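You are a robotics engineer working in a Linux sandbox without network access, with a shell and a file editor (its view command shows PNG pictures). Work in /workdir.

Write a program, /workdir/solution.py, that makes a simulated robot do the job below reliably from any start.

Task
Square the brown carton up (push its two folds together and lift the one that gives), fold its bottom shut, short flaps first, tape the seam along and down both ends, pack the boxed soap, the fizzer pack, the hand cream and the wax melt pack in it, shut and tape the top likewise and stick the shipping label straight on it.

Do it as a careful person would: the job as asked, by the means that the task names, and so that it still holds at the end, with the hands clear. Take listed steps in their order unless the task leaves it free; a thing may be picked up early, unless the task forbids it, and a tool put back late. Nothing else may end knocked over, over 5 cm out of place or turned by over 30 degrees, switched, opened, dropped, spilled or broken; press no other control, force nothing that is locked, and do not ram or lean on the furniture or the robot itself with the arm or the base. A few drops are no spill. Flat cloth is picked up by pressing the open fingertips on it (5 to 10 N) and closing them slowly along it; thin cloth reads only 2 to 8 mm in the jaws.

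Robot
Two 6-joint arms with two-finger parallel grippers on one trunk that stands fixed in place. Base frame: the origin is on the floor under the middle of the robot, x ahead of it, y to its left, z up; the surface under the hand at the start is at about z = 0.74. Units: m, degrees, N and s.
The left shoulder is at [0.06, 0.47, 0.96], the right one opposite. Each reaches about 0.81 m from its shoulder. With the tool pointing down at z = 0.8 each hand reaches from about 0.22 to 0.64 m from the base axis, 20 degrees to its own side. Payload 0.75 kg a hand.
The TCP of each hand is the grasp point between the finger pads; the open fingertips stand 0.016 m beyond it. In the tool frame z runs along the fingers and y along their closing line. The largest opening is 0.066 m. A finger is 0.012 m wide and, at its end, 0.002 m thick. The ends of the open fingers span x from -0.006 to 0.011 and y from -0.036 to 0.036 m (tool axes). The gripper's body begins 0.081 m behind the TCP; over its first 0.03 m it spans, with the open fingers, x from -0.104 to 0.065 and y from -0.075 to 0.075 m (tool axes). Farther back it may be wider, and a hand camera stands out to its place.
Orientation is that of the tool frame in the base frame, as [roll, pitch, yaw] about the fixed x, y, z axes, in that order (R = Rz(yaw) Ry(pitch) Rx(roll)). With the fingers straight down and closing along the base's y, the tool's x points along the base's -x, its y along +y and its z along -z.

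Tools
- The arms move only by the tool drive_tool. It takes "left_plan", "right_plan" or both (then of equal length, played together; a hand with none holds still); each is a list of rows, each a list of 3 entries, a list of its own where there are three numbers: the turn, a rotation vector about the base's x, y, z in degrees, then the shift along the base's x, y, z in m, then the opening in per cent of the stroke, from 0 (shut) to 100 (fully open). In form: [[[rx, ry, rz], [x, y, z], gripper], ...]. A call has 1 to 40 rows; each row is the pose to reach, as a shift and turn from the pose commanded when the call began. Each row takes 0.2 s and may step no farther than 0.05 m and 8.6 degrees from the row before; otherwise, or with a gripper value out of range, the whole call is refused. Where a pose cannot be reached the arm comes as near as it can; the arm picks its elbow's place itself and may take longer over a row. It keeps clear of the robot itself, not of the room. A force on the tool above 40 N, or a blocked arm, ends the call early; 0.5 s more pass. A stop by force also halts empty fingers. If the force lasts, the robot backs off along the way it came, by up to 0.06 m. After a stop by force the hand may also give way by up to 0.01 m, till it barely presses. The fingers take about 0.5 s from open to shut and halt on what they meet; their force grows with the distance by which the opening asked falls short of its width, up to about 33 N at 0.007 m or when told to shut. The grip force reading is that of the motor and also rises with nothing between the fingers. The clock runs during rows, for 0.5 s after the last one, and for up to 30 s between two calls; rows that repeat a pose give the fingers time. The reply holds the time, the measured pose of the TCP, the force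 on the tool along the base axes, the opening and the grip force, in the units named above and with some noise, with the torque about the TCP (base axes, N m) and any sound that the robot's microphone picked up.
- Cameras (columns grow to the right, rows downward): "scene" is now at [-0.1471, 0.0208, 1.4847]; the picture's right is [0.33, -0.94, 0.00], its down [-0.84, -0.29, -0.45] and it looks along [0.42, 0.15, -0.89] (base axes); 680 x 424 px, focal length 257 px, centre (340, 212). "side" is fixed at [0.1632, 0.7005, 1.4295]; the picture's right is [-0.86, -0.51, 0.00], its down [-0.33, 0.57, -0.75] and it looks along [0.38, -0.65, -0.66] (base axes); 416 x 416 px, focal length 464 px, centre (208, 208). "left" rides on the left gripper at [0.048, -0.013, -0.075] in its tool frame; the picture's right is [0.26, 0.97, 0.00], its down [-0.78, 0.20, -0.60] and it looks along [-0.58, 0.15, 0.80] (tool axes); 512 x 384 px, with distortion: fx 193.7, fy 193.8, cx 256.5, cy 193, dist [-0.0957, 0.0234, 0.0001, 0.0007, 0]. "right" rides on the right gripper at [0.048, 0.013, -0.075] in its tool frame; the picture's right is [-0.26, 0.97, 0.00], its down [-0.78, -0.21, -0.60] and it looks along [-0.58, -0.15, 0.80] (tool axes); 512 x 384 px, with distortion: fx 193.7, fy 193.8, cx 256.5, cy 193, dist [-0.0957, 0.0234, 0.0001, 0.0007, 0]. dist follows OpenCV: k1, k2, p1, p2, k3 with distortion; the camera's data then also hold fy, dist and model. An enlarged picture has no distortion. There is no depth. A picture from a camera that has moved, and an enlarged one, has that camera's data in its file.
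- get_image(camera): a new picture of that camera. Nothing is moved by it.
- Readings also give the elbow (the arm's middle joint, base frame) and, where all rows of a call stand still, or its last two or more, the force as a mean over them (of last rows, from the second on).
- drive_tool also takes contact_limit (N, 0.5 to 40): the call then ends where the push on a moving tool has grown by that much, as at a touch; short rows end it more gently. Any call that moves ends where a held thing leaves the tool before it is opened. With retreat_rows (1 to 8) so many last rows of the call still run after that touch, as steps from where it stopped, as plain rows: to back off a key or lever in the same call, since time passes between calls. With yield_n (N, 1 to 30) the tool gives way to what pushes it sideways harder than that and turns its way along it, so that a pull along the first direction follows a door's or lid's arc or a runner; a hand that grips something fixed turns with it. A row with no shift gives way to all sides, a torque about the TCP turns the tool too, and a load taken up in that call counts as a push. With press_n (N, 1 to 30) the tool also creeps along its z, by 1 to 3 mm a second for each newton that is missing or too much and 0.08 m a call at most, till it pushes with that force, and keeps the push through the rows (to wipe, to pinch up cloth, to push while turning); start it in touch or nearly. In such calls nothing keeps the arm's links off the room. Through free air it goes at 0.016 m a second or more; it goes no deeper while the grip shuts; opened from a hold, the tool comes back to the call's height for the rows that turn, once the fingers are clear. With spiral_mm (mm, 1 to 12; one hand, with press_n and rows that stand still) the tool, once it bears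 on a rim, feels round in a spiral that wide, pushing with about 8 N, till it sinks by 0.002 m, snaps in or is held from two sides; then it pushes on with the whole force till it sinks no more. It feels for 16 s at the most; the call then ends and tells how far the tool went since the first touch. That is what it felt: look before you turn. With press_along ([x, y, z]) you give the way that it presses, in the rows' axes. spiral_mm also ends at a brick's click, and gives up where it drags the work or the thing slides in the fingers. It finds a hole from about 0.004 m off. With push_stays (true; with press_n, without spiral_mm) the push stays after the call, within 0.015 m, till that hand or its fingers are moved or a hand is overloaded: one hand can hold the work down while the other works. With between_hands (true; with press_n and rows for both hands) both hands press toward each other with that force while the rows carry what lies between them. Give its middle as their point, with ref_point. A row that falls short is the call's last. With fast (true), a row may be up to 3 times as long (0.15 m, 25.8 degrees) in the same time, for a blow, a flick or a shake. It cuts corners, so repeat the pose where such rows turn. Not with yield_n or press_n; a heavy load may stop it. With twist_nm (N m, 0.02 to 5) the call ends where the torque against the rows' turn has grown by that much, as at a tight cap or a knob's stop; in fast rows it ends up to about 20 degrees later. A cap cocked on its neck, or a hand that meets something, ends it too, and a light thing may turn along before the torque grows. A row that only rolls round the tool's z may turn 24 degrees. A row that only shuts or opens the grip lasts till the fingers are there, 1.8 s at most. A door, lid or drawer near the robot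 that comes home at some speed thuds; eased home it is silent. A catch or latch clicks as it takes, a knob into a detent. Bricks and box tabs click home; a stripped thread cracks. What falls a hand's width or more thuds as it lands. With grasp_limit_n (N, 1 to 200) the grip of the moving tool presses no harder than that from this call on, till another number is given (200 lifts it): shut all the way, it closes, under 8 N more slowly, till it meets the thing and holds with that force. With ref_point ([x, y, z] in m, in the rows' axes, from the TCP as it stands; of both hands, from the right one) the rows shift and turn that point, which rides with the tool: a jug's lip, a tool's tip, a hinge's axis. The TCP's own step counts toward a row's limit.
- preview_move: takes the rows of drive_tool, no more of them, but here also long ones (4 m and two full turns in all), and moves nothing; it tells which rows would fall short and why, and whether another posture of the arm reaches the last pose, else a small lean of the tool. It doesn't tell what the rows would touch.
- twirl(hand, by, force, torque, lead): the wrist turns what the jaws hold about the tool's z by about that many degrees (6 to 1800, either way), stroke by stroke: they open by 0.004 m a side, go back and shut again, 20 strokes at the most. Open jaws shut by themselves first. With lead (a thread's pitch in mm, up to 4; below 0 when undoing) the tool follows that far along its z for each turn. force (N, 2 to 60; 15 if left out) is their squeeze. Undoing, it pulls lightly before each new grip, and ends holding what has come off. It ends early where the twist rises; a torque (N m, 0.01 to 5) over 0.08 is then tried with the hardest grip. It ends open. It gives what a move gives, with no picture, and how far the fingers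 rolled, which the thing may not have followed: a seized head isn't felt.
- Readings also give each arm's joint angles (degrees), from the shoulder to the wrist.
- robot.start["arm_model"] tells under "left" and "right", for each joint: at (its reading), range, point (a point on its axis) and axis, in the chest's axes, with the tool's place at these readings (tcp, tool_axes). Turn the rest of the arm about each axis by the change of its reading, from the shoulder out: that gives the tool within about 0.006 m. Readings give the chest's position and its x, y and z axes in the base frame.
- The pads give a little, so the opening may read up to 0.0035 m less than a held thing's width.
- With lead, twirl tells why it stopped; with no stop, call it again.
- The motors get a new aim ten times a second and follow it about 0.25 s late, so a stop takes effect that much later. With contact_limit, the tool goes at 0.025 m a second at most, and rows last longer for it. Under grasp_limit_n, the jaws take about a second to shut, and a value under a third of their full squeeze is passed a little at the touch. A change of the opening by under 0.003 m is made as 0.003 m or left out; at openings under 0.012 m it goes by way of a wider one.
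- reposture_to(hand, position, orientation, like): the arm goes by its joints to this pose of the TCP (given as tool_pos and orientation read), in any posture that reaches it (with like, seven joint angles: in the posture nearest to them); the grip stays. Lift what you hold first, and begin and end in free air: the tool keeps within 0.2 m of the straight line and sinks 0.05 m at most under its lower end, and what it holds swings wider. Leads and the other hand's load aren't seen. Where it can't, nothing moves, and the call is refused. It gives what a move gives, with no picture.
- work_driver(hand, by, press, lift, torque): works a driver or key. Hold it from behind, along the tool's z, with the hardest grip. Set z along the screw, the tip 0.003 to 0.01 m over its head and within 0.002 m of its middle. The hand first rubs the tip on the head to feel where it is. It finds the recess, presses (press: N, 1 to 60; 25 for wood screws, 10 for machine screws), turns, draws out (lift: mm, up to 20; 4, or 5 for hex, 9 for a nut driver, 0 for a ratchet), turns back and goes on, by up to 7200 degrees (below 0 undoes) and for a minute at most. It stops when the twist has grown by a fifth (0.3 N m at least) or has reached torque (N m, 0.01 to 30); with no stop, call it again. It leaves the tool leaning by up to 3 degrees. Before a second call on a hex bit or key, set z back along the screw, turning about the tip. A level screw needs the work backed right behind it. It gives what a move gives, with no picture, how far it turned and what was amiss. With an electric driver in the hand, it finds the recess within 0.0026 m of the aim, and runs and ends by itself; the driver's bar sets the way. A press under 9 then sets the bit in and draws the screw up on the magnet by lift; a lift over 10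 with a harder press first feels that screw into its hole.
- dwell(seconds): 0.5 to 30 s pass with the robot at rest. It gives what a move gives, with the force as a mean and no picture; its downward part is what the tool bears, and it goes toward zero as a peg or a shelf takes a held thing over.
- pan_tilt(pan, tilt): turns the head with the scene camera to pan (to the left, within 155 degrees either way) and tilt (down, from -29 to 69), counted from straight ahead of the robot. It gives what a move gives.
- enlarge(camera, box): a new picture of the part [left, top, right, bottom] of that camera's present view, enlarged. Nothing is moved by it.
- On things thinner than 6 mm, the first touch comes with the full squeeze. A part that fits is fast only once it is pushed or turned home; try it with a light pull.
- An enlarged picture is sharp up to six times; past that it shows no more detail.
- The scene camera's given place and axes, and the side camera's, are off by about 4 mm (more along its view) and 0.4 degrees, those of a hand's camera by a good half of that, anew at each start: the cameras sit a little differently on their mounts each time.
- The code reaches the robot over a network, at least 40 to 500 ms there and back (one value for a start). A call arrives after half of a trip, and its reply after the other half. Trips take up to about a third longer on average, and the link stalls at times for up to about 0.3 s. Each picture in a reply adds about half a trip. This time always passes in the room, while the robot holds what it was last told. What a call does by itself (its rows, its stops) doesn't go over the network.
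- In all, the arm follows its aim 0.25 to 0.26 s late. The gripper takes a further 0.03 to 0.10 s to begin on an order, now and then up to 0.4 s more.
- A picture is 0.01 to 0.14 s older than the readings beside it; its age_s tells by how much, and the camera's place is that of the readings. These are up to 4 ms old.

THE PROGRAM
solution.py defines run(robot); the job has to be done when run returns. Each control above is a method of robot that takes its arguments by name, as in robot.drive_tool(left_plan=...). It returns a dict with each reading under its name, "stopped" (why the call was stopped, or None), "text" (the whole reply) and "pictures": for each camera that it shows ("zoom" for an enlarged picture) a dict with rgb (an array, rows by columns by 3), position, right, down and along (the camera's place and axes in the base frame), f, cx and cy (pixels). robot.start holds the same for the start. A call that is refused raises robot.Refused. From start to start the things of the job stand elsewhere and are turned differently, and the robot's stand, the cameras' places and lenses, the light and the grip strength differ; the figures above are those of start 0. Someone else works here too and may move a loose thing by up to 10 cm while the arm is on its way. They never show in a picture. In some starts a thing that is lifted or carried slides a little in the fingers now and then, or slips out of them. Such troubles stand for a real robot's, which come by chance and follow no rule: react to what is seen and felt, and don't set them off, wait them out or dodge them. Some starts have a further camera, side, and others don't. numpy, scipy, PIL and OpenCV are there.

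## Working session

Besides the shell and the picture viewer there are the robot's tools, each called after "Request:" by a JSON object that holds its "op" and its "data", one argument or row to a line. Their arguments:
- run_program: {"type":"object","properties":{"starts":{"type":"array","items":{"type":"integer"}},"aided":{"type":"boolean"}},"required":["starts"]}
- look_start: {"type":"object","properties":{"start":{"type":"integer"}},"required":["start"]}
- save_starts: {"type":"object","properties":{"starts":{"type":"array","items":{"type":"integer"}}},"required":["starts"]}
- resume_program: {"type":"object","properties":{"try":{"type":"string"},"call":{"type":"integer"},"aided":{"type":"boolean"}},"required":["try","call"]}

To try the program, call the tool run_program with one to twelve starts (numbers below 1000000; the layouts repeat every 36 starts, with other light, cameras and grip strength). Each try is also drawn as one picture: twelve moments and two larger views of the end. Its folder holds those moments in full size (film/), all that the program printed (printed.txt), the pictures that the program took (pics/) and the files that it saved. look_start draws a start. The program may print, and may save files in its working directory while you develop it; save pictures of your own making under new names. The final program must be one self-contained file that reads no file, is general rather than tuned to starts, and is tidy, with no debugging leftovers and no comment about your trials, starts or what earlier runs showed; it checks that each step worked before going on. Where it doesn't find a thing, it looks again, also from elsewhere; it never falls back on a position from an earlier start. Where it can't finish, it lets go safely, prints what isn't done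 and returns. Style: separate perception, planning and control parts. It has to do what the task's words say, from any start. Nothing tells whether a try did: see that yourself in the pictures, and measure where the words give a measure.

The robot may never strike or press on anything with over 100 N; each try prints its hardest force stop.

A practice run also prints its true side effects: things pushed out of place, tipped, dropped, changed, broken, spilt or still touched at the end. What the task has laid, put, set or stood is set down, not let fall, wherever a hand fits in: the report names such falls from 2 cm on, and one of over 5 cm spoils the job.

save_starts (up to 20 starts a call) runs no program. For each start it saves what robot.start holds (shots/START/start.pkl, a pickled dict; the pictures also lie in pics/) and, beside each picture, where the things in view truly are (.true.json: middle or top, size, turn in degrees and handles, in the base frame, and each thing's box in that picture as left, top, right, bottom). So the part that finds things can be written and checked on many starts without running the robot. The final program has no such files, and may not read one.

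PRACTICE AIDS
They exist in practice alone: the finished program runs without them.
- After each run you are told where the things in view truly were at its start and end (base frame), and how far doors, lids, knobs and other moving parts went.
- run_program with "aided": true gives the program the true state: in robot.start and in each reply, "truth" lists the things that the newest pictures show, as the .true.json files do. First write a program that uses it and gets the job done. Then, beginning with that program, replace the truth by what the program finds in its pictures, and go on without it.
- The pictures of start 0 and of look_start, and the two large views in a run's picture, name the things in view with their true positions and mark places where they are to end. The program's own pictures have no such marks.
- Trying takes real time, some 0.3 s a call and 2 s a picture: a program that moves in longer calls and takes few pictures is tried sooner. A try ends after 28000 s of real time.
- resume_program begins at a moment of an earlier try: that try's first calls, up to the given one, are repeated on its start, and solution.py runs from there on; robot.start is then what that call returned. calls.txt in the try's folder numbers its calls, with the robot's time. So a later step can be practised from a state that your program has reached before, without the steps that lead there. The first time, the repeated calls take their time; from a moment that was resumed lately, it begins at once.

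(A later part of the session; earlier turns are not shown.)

```bash
cd /workdir && cat src/routes.py; cat dev/p; cat dev/h.py
```

```text
from things import *

# ======================================================================
# Planning: the poses of the hands for each kind of work
#
# A waypoint is (position, axes, opening in per cent, push in N); a route is {hand: [waypoints]}.
# ======================================================================

TIP = np.array([0.0025, 0.0, 0.016])  # the end of the shut fingers, in tool axes
TIP_CORNER = np.array([0.011, 0.0, 0.016])
HEEL = np.array([0.011, 0.0, 0.009])  # the lowest point of fingers that lean far over
PAD = np.array([0.0025, 0.0, 0.009])
STROKE = 0.066
FEELING_GAP = 0.008  # between the fingertips and the flat carton's folds, while they feel for the table
HALF_LENGTH, HALF_WIDTH = LENGTH / 2 + CARD, WIDTH / 2 + CARD


def tilted(direction, tilt):
    """Fingers that lean from straight down toward a direction and close across it; the camera is behind."""
    return frame_zx(direction * sind(tilt) - Z * cosd(tilt), -direction * cosd(tilt) - Z * sind(tilt))


def edgewise(direction, tilt, camera_side=-X):
    """Fingers that lean toward a direction and close along it."""
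    across = np.cross(direction, Z)
    return frame_zx(direction * sind(tilt) - Z * cosd(tilt), across * np.sign(across @ camera_side))


def touch(point, axes, opening=0, push=0 * Z, tip=TIP):
    return point - axes @ tip, axes, opening, push


def raised(waypoint, shift, opening=None):
    return waypoint[0] + shift, waypoint[1], waypoint[2] if opening is None else opening, 0 * Z


def route_of(rows):
    """The route through rows {hand: waypoint}."""
    return {hand: [row[hand] for row in rows] for hand in rows[0]}


def between(first, second, part):
    """A thing part of its way from one pose on the table to another."""
    return first.shifted(part * (second.place - first.place), part * wrap(second.yaw - first.yaw))


def nearer(hand, thing, distance, swing=0.0):
    """A thing shifted toward the shoulder of a hand, or at an angle to that."""
    return thing.shifted(distance * rot_z(swing) @ unit(on_table(shoulder(hand)) - on_table(thing.place)), 0)


def dragged(start, goal, force, parts):
    """Poses and pushes with which a thing is pressed on and dragged over parts of its way from one pose to another."""
    way = goal.place - start.place
    return [(between(start, goal, part), force * (min(part * 3, 0.3) * way / max(norm(way), 0.02) - Z)) for part in parts]


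def dragging(item, height=0.0, push=0 * Z):
    """The left hand's fingertips on top of a pack, to drag it."""
    outward = on_table(item.place) - on_table(shoulder("left"))
    point = np.r_[item.place[:2], item.blocks()[0].skin(1)[:, 2].max() + height]
    return {"left": touch(point, tilted(unit(outward), np.interp(norm(outward), [0.55, 0.72, 0.75], [15, 46, 53])), 30, push, TIP_CORNER)}


def in_hand(thing, p, R):
    """A thing in the axes of a tool."""
    return thing.moved(R.T @ (thing.place - p), R.T @ thing.axes)


def on_table(point):
    return np.array([point[0], point[1], TABLE])


# ---- squaring the carton up

def sliding(flat, height=0.0, push=0 * Z, spots=None):
    """Both hands on top of the flat carton; a hand's spot is how far it is to its side of the middle, and ahead of that."""
    row = {}
    for hand, tilt, top in (("left", 10, 0.008), ("right", 25, 0.01)):
        outward, (aside, ahead) = SIDE[hand] * flat.axes[:, 0], spots[hand]
        rise = top + height + WIDTH * sind(flat.shear - 2) * (height > 0.02)  # over a carton that is half open
        point = on_table(flat.place) + aside * outward + ahead * flat.axes[:, 2] + rise * Z
        row[hand] = touch(point, tilted(-outward, tilt), 0, push)
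    return row


def lower_crease(carton, side):
    """The point of the table under the middle of the left (1) or right (-1) end of a lying carton's lower wall."""
    return on_table(carton.place) + (side * LENGTH / 2 + WIDTH / 2 * cosd(carton.shear)) * carton.axes[:, 0]


def left_stop(carton, height, off=0.0, push=0 * Z):
    """The left hand as a stop for the left fold."""
    left = carton.axes[:, 0]
    point = lower_crease(carton, 1) + off * left + height * Z
    return touch(point, edgewise(-left, 32), 0, push, np.array([0.0015, -0.002, 0.016]))


def right_fold(carton, angle, height, off=0.0, push=0 * Z):
    """The right hand with its leading finger in the right fold, when the wall under that stands at an angle."""
    left = carton.axes[:, 0]
    point = lower_crease(carton, -1) + (WIDTH + off) * (sind(angle) * Z - cosd(angle) * left) + height * Z
    axes = edgewise(left, np.interp(angle, [20, 80, 135], [12, 22, 36]))
    return touch(point, axes, 100, push, np.array([0.0015, -STROKE / 2, 0.016]))


def beside_folds(flat, off, heights, push=0 * Z):
    return {"left": left_stop(flat, heights["left"], off, push), "right": right_fold(flat, 0, heights["right"], off, push)}


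def opening(flat, floors, angle, force, lift):
    """The folds pushed together; floors is how much higher than TABLE each hand has felt the table."""
    left = flat.axes[:, 0]
    diagonal = unit(WIDTH * sind(angle) * Z - (LENGTH + WIDTH * cosd(angle)) * left)
    return {"left": left_stop(flat, floors["left"] + 0.0005, push=force * (diagonal @ left) * left - 3 * Z),
            "right": right_fold(flat, angle, floors["right"] + 0.0028 + lift, push=-force * diagonal)}


def overfolding(tube, angle):
    """The right hand bending the opened carton past square, while it holds it down."""
    down, along = np.interp(angle, [80, 100, 115, 135], [13, 13, 9, 6]), np.interp(angle, [80, 100, 120, 135], [3, 2, 0, -1])
    return right_fold(tube, angle, CARD, push=along * tube.axes[:, 0] - down * Z)


# ---- turning the carton over

def rolled(lying, standing, angle, clear=0.0):
    """The carton on its way from lying to standing, as its near end is raised by an angle."""
    axes = rot_z(np.interp(angle, [35, 85], [lying.yaw, standing.yaw]) - 90) @ rot_y(angle) @ np.column_stack([Y, Z, X])
    place = lying.place + (standing.place - lying.place) * np.clip((angle - 20) / 70, 0, 1) + 0.015 * sind(2 * angle) * X
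    place[2] = TABLE + clear + (standing.place[2] - TABLE) * sind(angle) + HALF_WIDTH * cosd(angle)
    return lying.moved(place, axes)


def rolling(lying, standing, angle, clear=0.0, back=0.0, opening=0):
    """The right hand pinching the flap on top of the carton's near end."""
    carton = rolled(lying, standing, angle, clear)
    hinge = carton.at(np.array([0, HALF_WIDTH - CARD / 2, -LONG_HINGE]))
    left = carton.axes[:, 0]
    inward = turn(left, max(0, 12 - angle)) @ carton.axes[:, 2]
    fingers = cosd(25) * inward + sind(25) * left
    return hinge - 0.0635 * inward - back * fingers, frame_zx(fingers, -left), opening, 0 * Z


def tipped(standing, lying, carried, angle, clear):
    """The carton carried part of its way to where it is to lie, and tipped away from the robot by an angle."""
    carton = between(standing, lying, carried)
    height = TABLE + clear + (LONG_HINGE + FLAP) * cosd(angle) + HALF_WIDTH * sind(angle)
    return carton.moved(np.r_[carton.place[:2], height], turn(carton.axes[:, 0], angle) @ carton.axes)


def squeezing(carton, off=0.0, force=0.0):
    """Both hands square on the short walls of a carton that stands or is being tipped."""
    row, up = {}, carton.axes[:, 2]
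    tilt = np.interp(up[2], [0.7, 1], [0, 8])
    for hand in HANDS:
        inward = -SIDE[hand] * carton.axes[:, 0]
        point = carton.at(np.array([0, 0.04, 0.032])) - (HALF_LENGTH + off) * inward
        row[hand] = touch(point, frame_zx(inward * cosd(tilt) - up * sind(tilt), -up), 70, force * inward)
    return row


# ---- flaps

def on_flap(hinge, onward, angle, radius, off, force, axes):
    """A fingertip on the back of a flap that has been turned from upright toward a direction."""
    along, back = sind(angle) * onward + cosd(angle) * Z, sind(angle) * Z - cosd(angle) * onward
    return touch(hinge + radius * along + (0.003 + off) * back, axes, 0, -force * back)


def short_flaps(carton, angles, force=0.0, off=0.0, radius=None):
    """Each hand on the short flap of its side, at one angle for both or at an angle for each."""
    left, away, row = carton.axes[:, 0], -carton.axes[:, 1], {}
    for hand, angle in zip(HANDS, np.broadcast_to(angles, 2)):
        inward, tilt = -SIDE[hand] * left, np.interp(angle, [0, 90, 120, 140, 155], [27, 22, 18, 9, 1])
        axes = turn(left, -np.interp(angle, [0, 90], [5, 12])) @ edgewise(inward, tilt, -away)
        hinge = carton.place + SHORT_HINGE * Z + 0.022 * away - (HALF_LENGTH - CARD / 2) * inward
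        row[hand] = on_flap(hinge, inward, angle, radius or np.interp(angle, [40, 110], [0.055, 0.042]), off, force, axes)
    return row


def long_flaps(carton, angle, force=0.0, off=0.0, radius=0.055):
    left, away, row = carton.axes[:, 0], -carton.axes[:, 1], {}
    for hand in HANDS:
        inward = SIDE[hand] * away
        axes = turn(np.cross(inward, Z), np.interp(angle, [-70, 0, 90], [56, 25, 8])) @ tilted(-SIDE[hand] * left, 35)
        hinge = carton.place + LONG_HINGE * Z - (HALF_WIDTH - CARD / 2) * inward
        row[hand] = on_flap(hinge, inward, angle, radius, off, force, axes @ rot_z(180 * (hand == "left")))
    return row


def round_long_flaps(carton, angle):
    """The way from above to behind the long flaps, which stand at an angle."""
    return [long_flaps(carton, 0, 0, 0.03 - angle * 0.0016, 0.13), long_flaps(carton, angle, 0, 0.03 + angle * 0.0003, 0.097),
            long_flaps(carton, angle, off=0.015 - angle * 0.0002)]


def spreading(carton, angle, force=0.0, off=0.0, radius=0.055):
    """Both hands bending the long flaps outward."""
    left, away, row = carton.axes[:, 0], -carton.axes[:, 1], {}
    for hand in HANDS:
        outward = -SIDE[hand] * away
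        axes = turn(np.cross(outward, Z), 5) @ tilted(-SIDE[hand] * left, np.interp(angle, [0, 60], [48, 30]))
        hinge = carton.place + LONG_HINGE * Z + (HALF_WIDTH - CARD / 2) * outward
        row[hand] = on_flap(hinge, outward, angle, radius, off, force, axes)
    return row


# ---- the tape gun

def at_knob(tool, stance, height=0.0, push=0 * Z, opening=0):
    """The right hand's fingertips at the knob on the gun's hub; stance is their bearing on the gun and their tilt."""
    bearing, tilt = stance
    return touch(tool.at((HUB_TOP + height) * Z), tilted(tool.axes @ rot_z(bearing) @ X, tilt), opening, push, HEEL)


def behind_handle(tool, off, height=0.0, force=0.0):
    """The left hand's shut fingertips behind the end of the gun's handle."""
    point = tool.at(np.array([HANDLE_END - off, HANDLE_Y, height]))
    outward = unit(on_table(point) - on_table(shoulder("left")))
    return touch(point, tilted(rot_z(-10) @ outward, 50), 0, force * tool.axes[:, 0])


def gun_grasp(tool, tilt, opening=75):
    return tool.at(np.array([-0.085, HANDLE_Y, -0.002])), tool.axes @ tilted(X, tilt) @ rot_z(180), opening, 0 * Z


def seam_middle(carton):
    return carton.place + (LONG_HINGE + CARD / 2) * Z


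def taping(carton, held, along, up, pitch, push=(0, 0), play=0, aside=0.0):
    """The left hand with the gun, whose pose in the hand is held; its roller is placed from the seam's middle.

    push is along the seam and upward; play is the side to which the load turns the gun in the fingers.
    """
    onward, left = carton.axes[:, 0], carton.axes[:, 1]
    nose = -cosd(pitch) * onward - sind(pitch) * Z
    axes = np.column_stack([nose, np.cross(left, nose), left]) @ held.axes.T
    roller = seam_middle(carton) + along * onward + up * Z + aside * left
    return roller - axes @ held.at(ROLLER), turn(left, 5.5 * play) @ axes, 0, push[0] * onward + push[1] * Z


HOLDING_TWIST = 55  # that takes the right arm out of the left one's way


def holding_shut(carton, along, up, force=0.0, twist=0.0, aside=0.0):
    """The right hand's open fingers on both long flaps."""
    point = seam_middle(carton) + along * carton.axes[:, 0] + up * Z + aside * carton.axes[:, 1]
    return touch(point, rot_z(twist) @ tilted(carton.axes[:, 0], max(35, 12 + twist / 2)), 100, -force * Z, TIP_CORNER)


# ---- the packs and the label

PACK_PLACES = {"boxed soap": (-0.048, -0.033), "fizzer pack": (-0.012, 0.036), "hand cream": (0.048, -0.038),
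               "wax melt pack": (0.068, 0.024)}  # along and across the carton; the tallest is clear of the short flaps' swing


def pack_grasp(item, across, sense, tilt, lean=0.0, twist=0.0):
    """The left hand's fingers round the top of a pack, closing along its axis number across."""
    size = 2 * item.parts[0].half
    along = sense * unit(np.cross(item.axes[:, across], Z))
    axes = rot_z(twist) @ turn(along, lean) @ tilted(along, tilt)
    point = item.place + (np.abs(item.axes[2]) @ size / 2 - 0.009) * Z - 0.008 * along
    return touch(point, axes, min(100, (size[across] + 0.018) / STROKE * 100), tip=PAD)


def gripped_width(held):
    return 2 * np.abs(held.axes[1]) @ held.parts[0].half


def releasing(held):
    """The opening that lets a held pack go."""
    return min(100, (2 * held.parts[0].half[np.abs(held.axes[1]).argmax()] + 0.012) / STROKE * 100)


def drawn_up(grasp, distance):
    """A waypoint above a grasp, in the plane of the pads."""
    closing = grasp[1][:, 1]
    return raised(grasp, distance * unit(Z - closing[2] * closing))


def packing(name, held, carton, stance):
    """The left hand's way down into the carton with a held pack, and the pack as it then rests.

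    stance is a shift of its place toward the short and the long wall, the hand's lean away from the long wall, and its pitch.
    """
    (end, side), (onward, outward, lean, pitch) = PACK_PLACES[name], stance
    along, aside = np.sign(end) * carton.axes[:, 0], np.sign(side) * carton.axes[:, 1]
    across = held.axes[:, np.abs(held.axes[1]).argmax()]
    across, longest = across * np.sign(across[1]), held.axes[:, 0] * np.sign(0.3 * held.axes[2, 0] - held.axes[0, 0])
    flat = np.column_stack([along, np.cross(Z, along), Z]) @ np.column_stack([longest, across, np.cross(longest, across)]).T
    cock = np.degrees(np.arcsin(flat[2, 1] * np.sign(flat[:, 1] @ aside)))
    R = turn(np.cross(aside, Z), lean - cock) @ turn(np.cross(Z, along), pitch) @ flat
    floor = carton.at(np.array([end, side, CARD / 2 - SHORT_HINGE])) + onward * along + outward * aside

    def resting(axes):
        return held.moved(floor + np.abs((axes @ held.axes)[2]) @ held.parts[0].half * Z, axes @ held.axes)

    p, inward = resting(R).place - R @ held.place, on_table(carton.place) - on_table(floor)
    way = [within_reach("left", p + 0.2 * Z + 0.45 * inward, R, 0.005), p + 0.08 * Z + 0.25 * inward, p + 0.03 * Z, p]
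    return [(point, R, releasing(held), 0 * Z) for point in way], resting(flat)


LABEL_PINCH, LABEL_BEND = np.array([-0.049, -0.031, 0.0]), np.array([-0.025, 0.0, 0.0])
LABEL_SLIP = 0.03  # the way back that takes the fingers off the label


def label_hold(bearing):
    """How the label sits in fingers that pinch its near right corner from a bearing."""
    return in_hand(drooping_label(np.zeros(3), np.eye(3)), LABEL_PINCH, frame_zx(rot_z(bearing) @ X, -X))


def label_pinch(sheet, held, opening=0, back=0.0, peel=0.0):
    """The right hand's fingers above and below the label, whose near end they bend up by the angle peel."""
    bent = sheet.axes @ rot_y(peel)
    level = bent @ held.axes.T
    axes = turn(np.cross(bent[:, 2], level[:, 2]), 7) @ level
    return sheet.at(LABEL_BEND) - bent @ LABEL_BEND - level @ held.place - back * axes[:, 2], axes, opening, 0 * Z


def label_goal(carton, along):
    return label(seam_middle(carton) + along * carton.axes[:, 0] - 0.0375 * carton.axes[:, 1], carton.axes)


def label_laying(goal, held, up, opening=0, back=0.0):
    """The right hand with the label at a height over its goal; higher up it leads a little, since the label droops."""
    return raised(label_pinch(goal, held, opening, back), up * Z + 0.003 * (up > 0.02) * goal.axes[:, 0])


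def label_pressing(sheet, along, up=0.0, force=0.0, aside=0.0):
    axes = tilted(-unit(sheet.axes[:, 0] + sheet.axes[:, 1]), 25)
    return touch(sheet.at(np.array([along, aside, up])), axes, 0, -force * Z, TIP_CORNER)
#!/bin/bash
# run stdin as python with dev helpers
rm -f /tmp/a.png
( echo "import sys; sys.path[:0]=['/workdir/dev']; from v import *; from ed import sub,between as betw,stub,note"; cat ) | python -
"""dev harness: counts calls, keeps the truth, saves the job between steps"""
import sys,os,pickle,io,time,json
sys.path.insert(0,'/workdir/src'); sys.path.insert(0,'/workdir/dev')
import numpy as np
np.set_printoptions(precision=3, suppress=True, linewidth=200)
import worker,finding,fitting,planning
from worker import *
class Tap:
    def __init__(s,robot,n=0): s.r=robot; s.n=n; s.start=robot.start; s.Refused=robot.Refused; s.truth={}; s.fresh={}; s.note(robot.start); s.log=open('dev.log','a')
    def note(s,r):
        s.fresh={t['name']:t for t in r.get('truth') or []}; s.truth.update(s.fresh)
    def say(s,*a): print(f'[{s.n}]',*a,file=s.log,flush=True)
    def __getattr__(s,k):
        if k.startswith('__'): raise AttributeError(k)
        def f(**kw):
            s.n+=1; r=getattr(s.r,k)(**kw); s.note(r)
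            if k not in('enlarge','get_image'):
                odd=[l[:260] for l in r['text'].split('\n') if l and not l.startswith(('clock','left_','right_','chest','head','left joints','right joints','stops so far'))]
                if odd: s.say(k,odd)
            return r
        return f
class P(pickle.Pickler):
    def persistent_id(s,o): return 'robot' if isinstance(o,Tap) else None
def save(job,name):
    with open(name+'.pkl','wb') as f: P(f).dump((job,job.robot.n))
    job.robot.say('SAVED',name)
def load(path,tap):
    u=pickle.Unpickler(open(path,'rb')); u.persistent_load=lambda _:tap; job,n=u.load()
    if tap is not None:
        tap.n=n; vars(job.arms).setdefault('unsure',set(HANDS))
        if 'left_tool_pos' in tap.start: job.arms.reply=tap.start
    return job
def fmt(t): return f'({t.place[0]:.3f},{t.place[1]:.3f},{t.place[2]:.3f} y{t.yaw:.1f})'+(f' sh{t.shear:.0f} fl{t.flaps[1].round().astype(int).tolist()}' if isinstance(t,Carton) else '') if isinstance(t,Thing) else str(t)
def true_state(tap,name):
    T=tap.fresh
    if name=='carton':
        o=[f"{T['brown carton']['centre']} y{T['brown carton']['yaw']} t{T['brown carton']['tilt']}"] if 'brown carton' in T else []
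        return ' '.join(o+sorted(''.join(w[:1] if i else w[:2] for i,w in enumerate(n.split()[2:]))+f"={t['now']:.0f}" for n,t in T.items() if 'now' in t and abs(t['now'])>.5 and 'back wall' not in n))
    t=T.get({'gun':'red tape gun','label':'shipping label'}.get(name,name))
    if not t: return ''
    c=np.array(t['centre'])+(rot_z(t['yaw'])@np.array([.037,.009,0]) if name=='gun' else 0)
    return f"{c} y{t['yaw']} t{t['tilt']}"
def instrument(tap):
    bf=finding.best_fit
    def best_fit(fits,least):
        r=bf(fits,least); tap.say('  fit',np.round(sorted([f[1] for f in fits])[::-1][:3],2),fmt(r)); return r
    ch=worker.checked
    def checked(plan,what,*a):
        o=plan[0]; tap.say('  plan',what,round(plan[1]*1000),fmt(o) if isinstance(o,Thing) else ''); return ch(plan,what,*a)
    pt=planning.plan_transit
    def plan_transit(hand,*a):
        r=pt(hand,*a)
        if r[1]<0 or len(r[0])>1: tap.say('  transit',hand,len(r[0]),round(r[1]*1000))
        return r
    for m in list(sys.modules.values()):
        if getattr(m,'__file__','') and '/workdir/src' in str(m.__file__):
            for k,v in(('best_fit',best_fit),('checked',checked),('plan_transit',plan_transit)):
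                if hasattr(m,k): setattr(m,k,v)
    pl=Arms.play; trace=open('trace.log','a')
    def play(s,paths,*a,**k):
        r=pl(s,paths,*a,**k); mm=lambda v:str((np.array(v)*1000).round(1).tolist()).replace(' ','')
        print(f'[{tap.n}]',*[f"{h[0].upper()} p{mm(s.pose(h)[0])} lag{mm(s.aimed(h)[0]-s.pose(h)[0])} push{s.push[h].round().astype(int).tolist()} F{s.force(h).round().astype(int).tolist()} w{s.width(h)*1000:.0f}".replace(', ',',') for h in paths],'|',true_state(tap,'carton'),file=trace,flush=True); return r
    Arms.play=play
    si=Worker.sight; os.makedirs('sg',exist_ok=True)
    def sight(s,view):
        r=si(s,view); v=copy.copy(view); v.rgb=cv2.imencode('.png',view.rgb)[1]
        pickle.dump((v,s.cast[view.camera],r.screens,dict(s.things),dict(s.held),{h:s.arms.pose(h) for h in HANDS},dict(tap.truth),list(tap.fresh)),open(f'sg/{tap.n}.pkl','wb')); return r
    Worker.sight=sight
    tr=Worker.track
    def track(s,name,*h):
        r=tr(s,name,*h); tap.say(' track',name,f'{r*1000:.0f}',fmt(s.things[name]),'| true',true_state(tap,name)); return r
    Worker.track=track
    ck=Worker.check_hold
    def check_hold(s,hand,*a,**k):
        r=ck(s,hand,*a,**k); tap.say(' hold',s.held[hand][0],f'{r*1000:.0f}'); return r
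    Worker.check_hold=check_hold
    sk=Worker.seek
    def seek(s,name,*a):
        r=sk(s,name,*a); tap.say(' seek',name,fmt(r),'| true',true_state(tap,name)); return r
    Worker.seek=seek
import traceback
def drive(robot,folder=None,first=0,last=99):
    """run steps first..last-1; with folder, resume from its state after step first-1"""
    import job as J
    tap=Tap(robot); instrument(tap)
    job=load(f'/workdir/runs/{folder}/s{first}.pkl',tap) if folder else J.Job(tap)
    if folder:
        for k,v in dict(attempt=0).items(): vars(job).setdefault(k,v)
    if folder and 'left_tool_pos' not in tap.start: job.wait(.5)
    for i,(name,step) in list(enumerate(job.steps()))[first:last]:
        tap.say('==',i,name)
        try: ok=job.carry_out(name,step)
        except Exception as e:
            print('CRASH',traceback.format_exc(limit=-4)); ok=False
        if not ok: print('FAILED',i,name,'call',tap.n); tap.say('FAILED'); save(job,'failed'); return
        save(job,f's{i+1}')
    print('done',tap.n)
```

```bash
cd /workdir && W=230 dev/t 097_start4 584 650 | cut -c1-230; dev/l 097_start4 584 650 | cut -c1-200
```

```text
[584] L p[346.6,602.8,1094.4] lag[-2.1,-0.2,0.1] push[0,0,0] F[1,0,2] w13 | [0.379, -0.028, 0.792] y-137.0 t90 frbf=90 frtf=90 lebf=90 letf=90 lew=92
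[585] R p[342.7,-603.0,1093.1] lag[1.8,0.4,1.4] push[0,0,0] F[4,-2,2] w13 | [0.379, -0.028, 0.792] y-137.0 t90
[588] R p[662.8,-48.3,845.6] lag[1.4,-1.5,-3.7] push[0,0,0] F[-8,-5,2] w49 | [0.379, -0.028, 0.792] y-137.0 t90 frbf=90 frtf=90 lebf=90 letf=90 lew=92
[589] R p[666.0,-52.2,838.8] lag[-1.7,2.3,3.1] push[0,0,0] F[-5,-2,1] w49 | [0.379, -0.028, 0.792] y-137.0 t90 frbf=90 frtf=90 lebf=90 letf=90 lew=92
[590] R p[663.7,-49.3,838.4] lag[0.6,-0.5,3.5] push[0,0,0] F[0,-1,0] w49 | [0.379, -0.028, 0.792] y-137.0 t90 frbf=90 frtf=90 lebf=90 letf=90 lew=92
[591] R p[665.4,-50.7,843.9] lag[-1.1,0.8,-2.0] push[0,0,0] F[0,-1,0] w49 | [0.379, -0.028, 0.792] y-137.0 t90 frbf=90 frtf=90 lebf=90 letf=90 lew=92
[594] R p[663.7,-51.2,809.9] lag[1.4,0.1,2.0] push[0,0,-4] F[2,1,2] w49 | [0.379, -0.028, 0.792] y-137.0 t90 frbf=90 frtf=90 lebf=90 letf=90 lew=92
[595] R p[663.4,-51.5,809.1] lag[1.6,0.4,2.8] push[0,0,-3] F[-6,-2,2] w0 | [0.379, -0.028, 0.792] y-137.0 t90 frbf=90 frtf=90 lebf=90 letf=90 lew=92
[596] L p[346.0,603.2,1091.2] lag[-0.1,0.0,0.5] push[0,0,0] F[-3,-1,-3] w13 | [0.379, -0.028, 0.792] y-137.0 t90 frbf=90 frtf=90 lebf=90 letf=90 lew=92
[597] R p[662.7,-52.1,807.8] lag[0.7,0.7,1.3] push[0,0,0] F[7,4,-1] w13 | [0.379, -0.028, 0.792] y-137.0 t90 frbf=90 frtf=90 lebf=90 letf=90 lew=92
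[598] L p[340.8,600.5,1140.2] lag[-2.0,-0.6,0.8] push[0,0,0] F[-2,0,-2] w13 | [0.379, -0.028, 0.792] y-137.0 t90 frbf=90 frtf=90 lebf=90 letf=90 lew=92
[599] R p[630.9,-76.6,915.4] lag[1.4,0.6,4.2] push[0,0,0] F[0,0,-3] w13 | [0.379, -0.028, 0.792] y-137.0 t90 batf=90 frbf=90 frtf=90 lebf=90 letf=90 lew=92
[600] L p[345.4,602.2,1097.2] lag[-0.9,0.5,-2.7] push[0,0,0] F[4,2,2] w13 | [0.379, -0.028, 0.792] y-137.0 t90 frbf=90 frtf=90 lebf=90 letf=90 lew=92
[601] R p[343.7,-600.7,1097.6] lag[0.8,-2.0,-3.2] push[0,0,0] F[4,-2,2] w13 | [0.379, -0.028, 0.792] y-137.0 t90
[603] L p[609.2,328.2,937.6] lag[-0.6,-0.7,2.3] push[0,0,0] F[-2,1,1] w0 | [0.379, -0.028, 0.792] y-137.0 t90
[605] L p[499.9,85.8,832.8] lag[0.8,1.9,-1.6] push[0,0,0] F[-1,0,2] w0 | [0.379, -0.028, 0.792] y-137.0 t90 babf=90 batf=90 frbf=90 frtf=90 lebf=90 letf=90 lew=92
[607] L p[577.4,19.0,809.2] lag[-6.5,4.7,-28.0] push[2,-2,0] F[-8,7,15] w0 | [0.407, -0.07, 0.792] y-160.0 t90 babf=90 batf=90 frbf=90 frtf=90 lebf=90 letf=90 lew=92
[608] L p[561.3,33.3,827.9] lag[0.7,-1.5,3.3] push[0,0,0] F[4,-2,-3] w0 | [0.401, -0.063, 0.792] y-159.0 t90 babf=90 batf=90 frbf=90 frtf=90 lebf=90 letf=90 lew=92
[612] L p[500.8,87.4,831.2] lag[-0.1,-0.0,0.0] push[0,0,0] F[4,-5,-3] w0 | [0.404, -0.039, 0.792] y-149.0 t90 babf=90 batf=90 frbf=90 frtf=90 lebf=90 letf=90 lew=92
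[614] L p[577.8,17.1,808.7] lag[-6.8,6.5,-27.5] push[2,-2,0] F[-8,7,16] w0 | [0.472, -0.112, 0.792] y-149.0 t90 babf=90 batf=90 frbf=90 frtf=90 lebf=90 letf=90 lew=92
[615] L p[563.4,34.2,828.1] lag[-1.2,-2.5,3.1] push[0,0,0] F[5,-3,-4] w0 | [0.472, -0.1, 0.792] y-145.0 t90 babf=90 batf=90 frbf=90 frtf=90 lebf=90 letf=90 lew=92
[619] L p[501.3,89.0,831.6] lag[-1.0,-2.2,-0.4] push[0,0,0] F[2,-2,-4] w0 | [0.47, -0.096, 0.792] y-142.0 t90 babf=90 batf=90 frbf=90 frtf=90 lebf=90 letf=90 lew=92
[622] L p[577.2,28.0,789.1] lag[-6.2,-4.3,-7.9] push[2,-2,0] F[-4,6,4] w0 | [0.465, -0.148, 0.792] y-159.0 t90 babf=90 batf=90 frbf=90 frtf=90 lebf=90 letf=90 lew=92
[623] L p[564.3,37.6,827.8] lag[-2.2,-5.8,3.4] push[0,0,0] F[3,-3,-2] w0 | [0.464, -0.149, 0.792] y-159.0 t90 babf=90 batf=90 frbf=90 frtf=90 lebf=90 letf=90 lew=92
[627] L p[344.0,599.8,1094.4] lag[0.5,2.8,0.1] push[0,0,0] F[4,1,2] w0 | [0.464, -0.149, 0.792] y-159.0 t90
[628] R p[676.1,-59.9,844.1] lag[-0.6,-1.1,-2.2] push[0,0,0] F[-8,-6,1] w49 | [0.464, -0.149, 0.792] y-159.0 t90 babf=90 batf=90 frbf=90 frtf=90 lebf=90 letf=90 lew=92
[632] R p[341.4,-602.1,1095.6] lag[3.1,-0.6,-1.1] push[0,0,0] F[3,-1,2] w49 | [0.464, -0.149, 0.792] y-159.0 t90
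[637] R p[674.0,-62.8,807.4] lag[1.6,2.0,4.5] push[0,0,-4] F[-6,-1,4] w49 | [0.464, -0.149, 0.792] y-159.0 t90 babf=90 batf=90 frbf=90 frtf=90 lebf=90 letf=90 lew=92
[638] R p[673.8,-61.1,807.5] lag[1.8,0.3,4.4] push[0,0,-3] F[-8,-4,3] w0 | [0.464, -0.149, 0.792] y-159.0 t90 babf=90 batf=90 frbf=90 frtf=90 lebf=90 letf=90 lew=92
[639] L p[341.3,600.8,1094.5] lag[0.3,-0.4,0.1] push[0,0,0] F[1,1,1] w13 | [0.464, -0.149, 0.792] y-159.0 t90 babf=90 batf=90 frbf=90 frtf=90 lebf=90 letf=90 lew=92
[640] R p[673.9,-61.2,807.4] lag[-0.0,0.2,0.1] push[0,0,0] F[1,1,0] w13 | [0.464, -0.149, 0.792] y-159.0 t90 babf=90 batf=90 frbf=90 frtf=90 lebf=90 letf=90 lew=92
[641] L p[333.8,597.1,1142.1] lag[-0.2,-0.5,1.7] push[0,0,0] F[-3,-1,-4] w13 | [0.464, -0.149, 0.792] y-159.0 t90 babf=90 batf=90 frbf=90 frtf=90 lebf=90 letf=90 lew=92
[642] R p[641.4,-87.4,913.8] lag[1.4,1.7,4.1] push[0,0,0] F[0,0,-3] w13 | [0.464, -0.149, 0.792] y-159.0 t90 batf=90 frbf=90 frtf=90 lebf=90 letf=90 lew=92
[643] L p[344.7,601.4,1092.4] lag[-0.3,1.2,2.1] push[0,0,0] F[1,0,2] w13 | [0.464, -0.149, 0.792] y-159.0 t90 batf=90 frbf=90 frtf=90 lebf=90 letf=90 lew=92
[644] R p[342.8,-601.4,1095.6] lag[1.7,-1.2,-1.1] push[0,0,0] F[3,-1,1] w13 | [0.464, -0.149, 0.792] y-159.0 t90
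[587] track gun 19 (0.669,-0.046,0.769 y-43.2) | true 
[587] plan drag the tape gun 6 
[593] track gun 2 (0.670,-0.047,0.769 y-43.3) | true [ 0.672 -0.054 0.769] y-44.0 t0
[595] TROUBLE Traceback (most recent call last):
[602] track gun 12 (0.677,-0.039,0.769 y-42.4) | true 
[602] plan push the tape gun -2 
[606] track gun 0 (0.677,-0.039,0.769 y-42.4) | true [ 0.68 -0.048 0.769] y-44.0 t0
[610] seek gun (0.677,-0.040,0.769 y-42.4) | true [ 0.68 -0.048 0.769] y-44.0 t0
[610] track gun 80 (0.677,-0.040,0.769 y-42.4) | true [ 0.68 -0.048 0.769] y-44.0 t0
[610] plan push the tape gun -2 
[613] track gun 0 (0.677,-0.040,0.769 y-42.6) | true [ 0.68 -0.048 0.769] y-44.0 t0
[617] seek gun (0.677,-0.040,0.769 y-42.2) | true [ 0.68 -0.048 0.769] y-44.0 t0
[617] track gun 81 (0.677,-0.040,0.769 y-42.2) | true [ 0.68 -0.048 0.769] y-44.0 t0
[617] plan push the tape gun -2 
[621] seek gun (0.677,-0.040,0.769 y-42.6) | true 
[621] track gun 1 (0.677,-0.040,0.769 y-42.6) | true 
[625] seek gun (0.680,-0.057,0.769 y-41.4) | true [ 0.683 -0.067 0.769] y-43.0 t0
[625] track gun 68 (0.680,-0.057,0.769 y-41.4) | true [ 0.683 -0.067 0.769] y-43.0 t0
[627] plan drag the tape gun 4 
[633] seek gun (0.680,-0.057,0.769 y-41.6) | true 
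[633] track gun 1 (0.680,-0.057,0.769 y-41.6) | true 
[638] TROUBLE Traceback (most recent call last):
[644] FAILED
```

```bash
cd /workdir && cat src/control.py; cat src/finding.py
```

```text
from geometry import *

# ======================================================================
# Control: soft arms with friction
# ======================================================================

DEADBAND = np.array([0.17, 0.62, 0.40, 0.06, 0.10, 0.18])  # degrees a joint trails its command
SAG = np.array([0.0, 2.5, 1.2, 0.0, 0.0, 0.0])  # degrees for each metre of the hand's lever
HAND_MASS_CENTRE = np.array([-0.01, 0.0, -0.10])
GIVE = np.array([0.76, 0.30, 0.25, 0.9, 0.4, 2.7])  # degrees a joint yields to a N m
NO_PUSH = np.zeros(3)
STRAIGHT_WRIST = 15.0


class Arms:
    """Moves the hands along true poses, allowing for zero errors, sag and friction of the joints."""

    def __init__(self, robot):
        self.robot = robot
        self.reply = robot.start
        self.zero = {h: np.zeros(6) for h in HANDS}
        self.grip = {h: 100.0 for h in HANDS}
        self.load = {h: (0.0, np.zeros(3)) for h in HANDS}
        self.point = {h: np.zeros(3) for h in HANDS}  # where the hand pushes, in tool axes
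        self.aim, self.sent, self.lean, self.trim, self.push = {}, {}, {}, {}, {}
        self.unsure = set()  # hands whose last command is only guessed
        for h in HANDS:
            self.guess_command(h)

    # ---- readings

    def read_pose(self, hand):
        axes = Rotation.from_euler("xyz", self.reply[hand + "_orientation"], degrees=True).as_matrix()
        return np.array(self.reply[hand + "_tool_pos"]), axes

    def read_joints(self, hand):
        q = np.delete(self.reply[hand + "_joint angles"], 2)
        options = postures(hand, *self.read_pose(hand))
        best = min(options, key=lambda o: np.abs(o - q).sum(), default=q)
        return best if np.abs(best - q).max() < 1 else q

    def joints(self, hand):
        return self.read_joints(hand) + self.zero[hand]

    def pose(self, hand):
        return forward(hand, self.joints(hand))

    def aimed(self, hand):
        return forward(hand, self.aim[hand])

    def width(self, hand):
        return self.reply[hand + "_grip_width"]

    def force(self, hand):
        return np.array(self.reply[hand + "_force"])

    # ---- commands

    def sag(self, hand, q):
        p, R = forward(hand, q)
        weight, centre = self.load[hand]
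        return (SAG * jacobian(hand, q, p + R @ HAND_MASS_CENTRE)[2]
                + GIVE * weight * jacobian(hand, q, p + R @ centre)[2])

    def adopt(self, hand):
        """Take the measured pose for the one aimed at."""
        self.aim[hand] = self.joints(hand)
        self.lean[hand], self.trim[hand], self.push[hand] = np.zeros(6), np.zeros(6), np.zeros(3)

    def guess_command(self, hand):
        q = self.read_joints(hand)
        self.sent[hand] = q + self.sag(hand, q)
        self.unsure.add(hand)
        self.adopt(hand)

    def command_rows(self, hand, path):
        """For each step of a path: joints to command, grip, joints aimed at, side of the friction, push."""
        rows = [(self.sent[hand], self.grip[hand], self.aim[hand], self.lean[hand], self.push[hand])]
        for q, grip, push in path:
            lean = np.clip(rows[-1][3] + (q - rows[-1][2]) / 0.05, -1, 1)
            p, R = forward(hand, q)
            give = GIVE * (push @ jacobian(hand, q, p + R @ self.point[hand])[:3])
            allowance = self.sag(hand, q) + DEADBAND * lean + self.trim[hand] + give
            rows.append((np.clip(q - self.zero[hand] + allowance, JOINT_LOW + 0.5, JOINT_HIGH - 0.5), grip, q, lean, push))
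        return rows

    @staticmethod
    def smoothed(rows):
        """Split rows that step too far, or change the allowance for friction and load too fast."""
        out = {h: [] for h in rows}
        for i in range(1, len(next(iter(rows.values())))):
            parts = 1
            for h in rows:
                a, b = rows[h][i - 1], rows[h][i]
                (p0, R0), (p1, R1) = forward(h, a[0]), forward(h, b[0])
                parts = max(parts, norm(p1 - p0) / 0.045, norm(rotvec(R1 @ R0.T)) / 8,
                            np.abs(b[0] - b[2] - a[0] + a[2]).max() / 0.65)
            parts = int(np.ceil(parts))
            for h in rows:
                a, b = rows[h][i - 1], rows[h][i]
                out[h] += [(a[0] + t * (b[0] - a[0]), b[1], a[2] + t * (b[2] - a[2]), b[3], b[4])
                           for t in np.arange(1, parts + 1) / parts]
        return out

    def play(self, paths, hold=1, **options):
        """Run paths {hand: [(joints, grip, push)]} together; False if the robot ended them early."""
        count = max(len(path) for path in paths.values()) + hold
        rows = self.smoothed({h: self.command_rows(h, path + path[-1:] * (count - len(path)))
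                              for h, path in paths.items()})
        for first in range(0, len(next(iter(rows.values()))), 40):
            plans = {}
            for h in rows:
                p0, R0 = forward(h, self.sent[h])
                poses = [(*forward(h, row[0]), row[1]) for row in rows[h][first:first + 40]]
                plans[h + "_plan"] = [[rotvec(R @ R0.T).tolist(), (p - p0).tolist(), float(grip)] for p, R, grip in poses]
            self.reply = self.robot.drive_tool(**plans, **options)
            for h in rows:
                self.sent[h], self.grip[h], self.aim[h], self.lean[h], self.push[h] = rows[h][first:first + 40][-1]
            if self.reply["stopped"] or "out of reach" in self.reply["text"]:
                for h in rows:
                    self.guess_command(h)
                return False
        return True

    def line_paths(self, routes, step, swing):
        """Joint paths along straight lines through routes {hand: [(position, axes, grip, push)]}; None keeps a value."""
        now = {h: (*self.aimed(h), self.grip[h], self.push[h]) for h in routes}
        paths = {h: [] for h in routes}
        for i in range(max(len(route) for route in routes.values())):
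            goal = {}
            for h, route in routes.items():
                given = tuple(route[min(i, len(route) - 1)]) + (None, None, None)
                goal[h] = [now[h][k] if given[k] is None else given[k] for k in range(4)]
            turns = {h: rotvec(goal[h][1] @ now[h][1].T) for h in routes}
            count = max(max(norm(goal[h][0] - now[h][0]) / step, norm(turns[h]) / swing) for h in routes)
            count = max(1, int(np.ceil(count - 1e-6)))
            for h in routes:
                for part in np.arange(1, count + 1) / count:
                    like = paths[h][-1][0] if paths[h] else self.aim[h]
                    p, push = (now[h][k] + part * (goal[h][k] - now[h][k]) for k in (0, 3))
                    R = turn(turns[h], part) @ now[h][1]
                    paths[h].append((nearest_posture(h, within_reach(h, p, R), R, like), goal[h][2], push))
            now = goal
        return paths

    def move(self, step=0.03, swing=6.0, hold=1, left=None, right=None, **options):
        routes = {h: route for h, route in zip(HANDS, (left, right)) if route is not None}
        return self.play(self.line_paths(routes, step, swing), hold, **options)

    def joint_path(self, hand, start, end, grip):
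        samples = [start + t * (end - start) for t in np.linspace(0, 1, 120)]
        poses = [forward(hand, q) for q in samples]
        path, last = [], 0
        for i in range(1, len(samples) - 1):
            (p0, R0), (p1, R1) = poses[last], poses[i + 1]
            if norm(p1 - p0) > 0.03 or np.trace(R1 @ R0.T) < 1 + 2 * cosd(6) or np.abs(samples[i + 1] - samples[last]).max() > 10:
                path.append((samples[i], grip, NO_PUSH))
                last = i
        return path + [(end, grip, NO_PUSH)]

    def reposture(self, hand, q):
        """Command joint angles outright. Unlike rows, that can pass the straight wrist and needs no earlier command."""
        row = self.command_rows(hand, [(q, self.grip[hand], NO_PUSH)])[-1]
        p, R = forward(hand, row[0])
        self.reply = self.robot.reposture_to(hand=hand, position=p.tolist(), like=np.insert(row[0], 2, 0).tolist(),
                                             orientation=Rotation.from_matrix(R).as_euler("xyz", degrees=True).tolist())
        self.sent[hand], self.grip[hand], self.aim[hand], self.lean[hand], self.push[hand] = row
        self.unsure.discard(hand)

    def travel(self, left=None, right=None, hold=1, bend=1):
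        """Move by the joints through routes of poses (position, axes[, grip]) or of joint angles."""
        paths = {}
        for h, route in zip(HANDS, (left, right)):
            if route is None:
                continue
            q, grip, paths[h], self.trim[h] = self.aim[h], self.grip[h], [], np.zeros(6)
            for goal in route:
                if isinstance(goal, np.ndarray):
                    end = goal
                else:
                    end = nearest_posture(h, goal[0], goal[1], np.array([0, 0, 0, 0, 900.0 * bend, 0]))
                    grip = goal[2] if len(goal) > 2 else grip
                paths[h] += self.joint_path(h, q, end, grip)
                q = end
        for h, path in paths.items():
            straight = [i for i, step in enumerate(path[:-1]) if abs(step[0][4]) < STRAIGHT_WRIST]
            if straight:
                if straight[0] > 0 and not self.play({h: path[:straight[0]]}, 0):
                    return False
                self.reposture(h, path[straight[-1] + 1][0])
                paths[h] = path[straight[-1] + 1:]
        if not self.play(paths, hold):
            return False
        for h in sorted(self.unsure & set(paths)):
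            self.reposture(h, self.aim[h])
        return True

    def settle(self, *hands, tolerance=0.0013, tries=3):
        """In free air, trim the commands until the hands stand where they were sent.

        A joint that has to go back passes its goal a little, so that it comes to rest from the same side as before.
        """
        for _ in range(tries):
            paths = {}
            for h in hands:
                if norm(self.pose(h)[0] - self.aimed(h)[0]) > tolerance:
                    error = self.aim[h] - self.joints(h)
                    error[np.abs(error) < 0.04] = 0
                    self.trim[h] = self.trim[h] + np.clip(error, -1.5, 1.5)
                    beyond = self.aim[h] + 0.15 * np.sign(error) * (error * self.lean[h] <= 0)
                    paths[h] = [(q, self.grip[h], NO_PUSH) for q in (beyond, beyond, self.aim[h])]
            if not paths or not self.play(paths):
                break
from fitting import *
import functools
from scipy import ndimage
from scipy.optimize import least_squares

# ======================================================================
# Perception: finding the things of the job
# ======================================================================

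EDGE_SEEN, CARTON_SEEN, THING_SEEN = 0.14, 0.16, 0.55  # the least support for a fit
CARTON_CLEAR = 0.32  # the support at which no other states need be tried
PACK_ATTITUDES = [np.eye(3), turn(X, 90), turn(Y, 90)]


def best_fit(fits, least):
    """The thing of the fit (thing, support) with the most support, or None if that is too little."""
    thing, support = max(fits, key=lambda fit: fit[1], default=(None, 0))
    return thing if support >= least else None


def find_flat_carton(sights, others):
    return best_fit([search(sights, lying_carton((0.37, 0.05), 90, 2), 0.2, 40, others, keep=6)], CARTON_SEEN)


def find_carton(sights, others, guesses, shears=()):
    """The carton, in one of the guessed states and not far from the guessed place; its shear is the best of those given."""
    def fit(guess, reach, swing):
        carton, support = search(sights, guess, reach, swing, others)
        if len(shears):
            at_shear = functools.partial(sheared, sights, carton)
            carton, support = refine(sights, at_shear(fit_angle(sights, at_shear, shears, others)), others)
        return carton, support - 0.2 * norm(carton.place - guess.place)

    fits = [fit(guess, *scope) for guess in guesses for scope in ((0.015, 6), (0.12, 24))]
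    if max(support for _, support in fits) < CARTON_CLEAR:
        fits += [fit(guess.changed(shear), 0.12, 24) for guess in guesses for shear in shears[::5]]
    carton = best_fit(fits, CARTON_SEEN)
    for changes in (grid(12, 3), grid(1, 1)) if carton and len(shears) else ():
        carton = best_fit([refine(sights, sheared(sights, carton, carton.shear + change), others) for change in changes], 0)
    return carton


def fit_gun(sights, guess, others):
    """The gun whose roll is near that of the guess, wherever its handle points, with its support."""
    roll, _ = search(sights, Thing(ROLL, guess.place, guess.axes), 0.02, 0, others, keep=1)

    def shown(angle):
        match = Match(sights, Thing(HANDLE + NOSE, roll.place, rot_z(angle) @ guess.axes), roll.blocks() + others, 0.012)
        return (match.colour_support()[0] - 0.2) * match.colour_count - 0.03 * abs(angle)

    return search(sights, gun(roll.place, rot_z(max(range(-180, 180, 5), key=shown)) @ guess.axes), 0.006, 8, others, keep=1)


def find_gun(sights, others):
    hubs = blobs(sights[0], "red", GUN_HEIGHT + HUB_TOP, 0.0008)[:4]
    return best_fit([fit_gun(sights, gun(hub - HUB_TOP * Z, rot_z(-90)), others) for hub in hubs], THING_SEEN)


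def find_label(sights, others):
    spots = blobs(sights[0], "white", FEEDER_TOP, 0.002)[:4]
    return best_fit([search(sights, label(spot, np.eye(3)), 0.035, 90, others, keep=2) for spot in spots], THING_SEEN)


def fit_held_label(sight, sheet, grip, pads):
    """How a label that droops from a grip sits in the plane of the pads (axes), with the share of its outline that fits."""
    white = cv2.morphologyEx((sight.field("white", 0.5) > 0.5).astype(np.uint8), cv2.MORPH_CLOSE, np.ones((15, 15)))
    patches, _ = ndimage.label(ndimage.binary_fill_holes(white))

    def under(image, points, order):
        return ndimage.map_coordinates(image, (sight.view.project(points) - 0.5).T[::-1], order=order, mode="nearest")

    own = patches == 1 + np.bincount(under(patches, sheet.blocks()[1].skin(0.01), 0), minlength=2)[1:].argmax()
    distance = ndimage.distance_transform_edt(~own) - ndimage.distance_transform_edt(own)
    distance = blurred(distance - 0.5 * np.sign(distance), 1)

    def seated(state):
        G = turn(pads[:, 2], state[2])
        return sheet.moved(grip + G @ (sheet.place - grip) + pads[:, :2] @ state[:2] / 1000, G @ sheet.axes)

    def outline(state):
        thing = seated(state)
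        return grip + (thing.place + label_outline(state[5:]) @ thing.axes.T - grip) @ turn(thing.axes[:, :2] @ state[3:5]).T

    def misfit(state):
        return np.r_[under(distance, outline(state)[shown], 1), (state - usual) / spread]

    usual, spread = np.array([[0, 0, 0, -7, 0] + [6.0] * 5, [5, 5, 10, 6, 3] + [10] * 5])  # slide (mm), turn, roll, pitch, bends
    state = usual
    for _ in range(3):
        shown = sight.shown(outline(state), [])
        state = least_squares(misfit, state, loss="soft_l1").x
    return seated(state), (np.abs(misfit(state)[:shown.sum()]) < 2.5).sum() / len(shown)


def find_pack(name, sights, others, floor_at, attitudes=PACK_ATTITUDES[:1]):
    """A pack that rests, in one of the attitudes, at the height floor_at(place)."""
    fits = []
    for axes in attitudes:
        height = np.abs(axes[2]) @ PACKS[name]
        for spot in blobs(sights[0], name, TABLE + BOARD / 2 + 0.7 * height, 0.0005)[:3]:
            fits.append(search(sights, pack(name, np.r_[spot[:2], floor_at(spot) + height / 2], axes), 0.016, 90, others))
    return best_fit(fits, THING_SEEN)


def find_bench_edge(sight):
    """How far ahead the bench top begins, or at least is seen to."""
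    x, y = np.meshgrid(np.arange(0.15, 0.33, 0.002), np.linspace(-0.1, 0.25, 30))
    level = np.median(sight.view.sample(np.dstack([x, y, np.full_like(x, TABLE)]))[..., 0], 0)
    return float(x[0, level < 0.7 * np.median(level[-15:])].max(initial=0.15))


def find_bare_depth(sight, y_from, y_to):
    """How far ahead the bench top is seen to be bare, in a strip beside the packs."""
    x, y = np.meshgrid(np.arange(0.36, 0.53, 0.004), np.linspace(y_from, y_to, 10))
    tint, light = sight.view.sample(np.dstack([x, y, np.full_like(x, TABLE)]), np.dstack([sight.tint, sight.light])).T
    odd = (tint > 0.2) | (light < np.median(light[:8], 0) - 0.25)
    return float(x[0, odd.sum(1) > 1].min(initial=0.53))


def fit_angle(sights, make, angles, others):
    """The angle for which the thing make(angle) fits best."""
    def score(angle, blur):
        match = Match(sights, make(angle), others)
        return (match.edge_support(blur=blur)[0] - EDGE_SEEN) * match.count

    rough = max(angles, key=lambda angle: score(angle, 0.002))
    return float(max(rough + np.arange(-2, 2.1, 1.0), key=lambda angle: score(angle, 0.001)))


def sheared(sights, carton, shear):
    """The carton at another shear; if it lies, its top wall stays where it is in the first picture."""
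    top, other = carton.blocks()[6].centre, carton.changed(max(shear, 2))
    ray, shift = top - sights[0].view.place, top - other.blocks()[6].centre
    return other.shifted((shift - ray * shift[2] / ray[2]) * carton.axes[2, 1], 0)


def fit_flaps(sights, carton, others, walls, angles):
    """The carton with the upper flaps of a pair of walls as the sights show them: both at one angle, then each near that."""
    def with_flaps(chosen, angle):
        flaps = carton.flaps.copy()
        flaps[1, list(chosen)] = angle
        return carton.changed(flaps=flaps)

    common = fit_angle(sights, lambda angle: with_flaps(walls, angle), angles, others)
    carton = with_flaps(walls, common)
    for wall in walls:
        carton = with_flaps([wall], fit_angle(sights, lambda angle: with_flaps([wall], angle), common + grid(21, 3), others))
    return carton


def tape_cover(sights, carton, others):
    """How much of the near wall's, the top's and the far wall's stretch of the seam shows tape; nan where unseen."""
    top, end = LONG_HINGE + CARD / 2 + 0.001, LENGTH / 2 + CARD + 0.001
    down, along = top - np.linspace(0.008, 0.034, 14), np.linspace(-0.105, 0.105, 43)
    cover = []
    for x, z in ((-end, down), (along, top), (end, down)):
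        points = carton.place + np.vstack([np.column_stack(np.broadcast_arrays(x, y, z)) for y in (-0.008, 0.008)]) @ carton.axes.T
        shown = np.array([sight.shown(points, carton.blocks() + others) for sight in sights])
        taped = np.array([sight.read("tape", points, np.zeros((1, 3)), 0.001)[0] > 0.5 for sight in sights])
        cover.append((shown & taped).any(0).sum() / shown.any(0).sum() if shown.any(0).sum() > 8 else np.nan)
    return np.array(cover)
```

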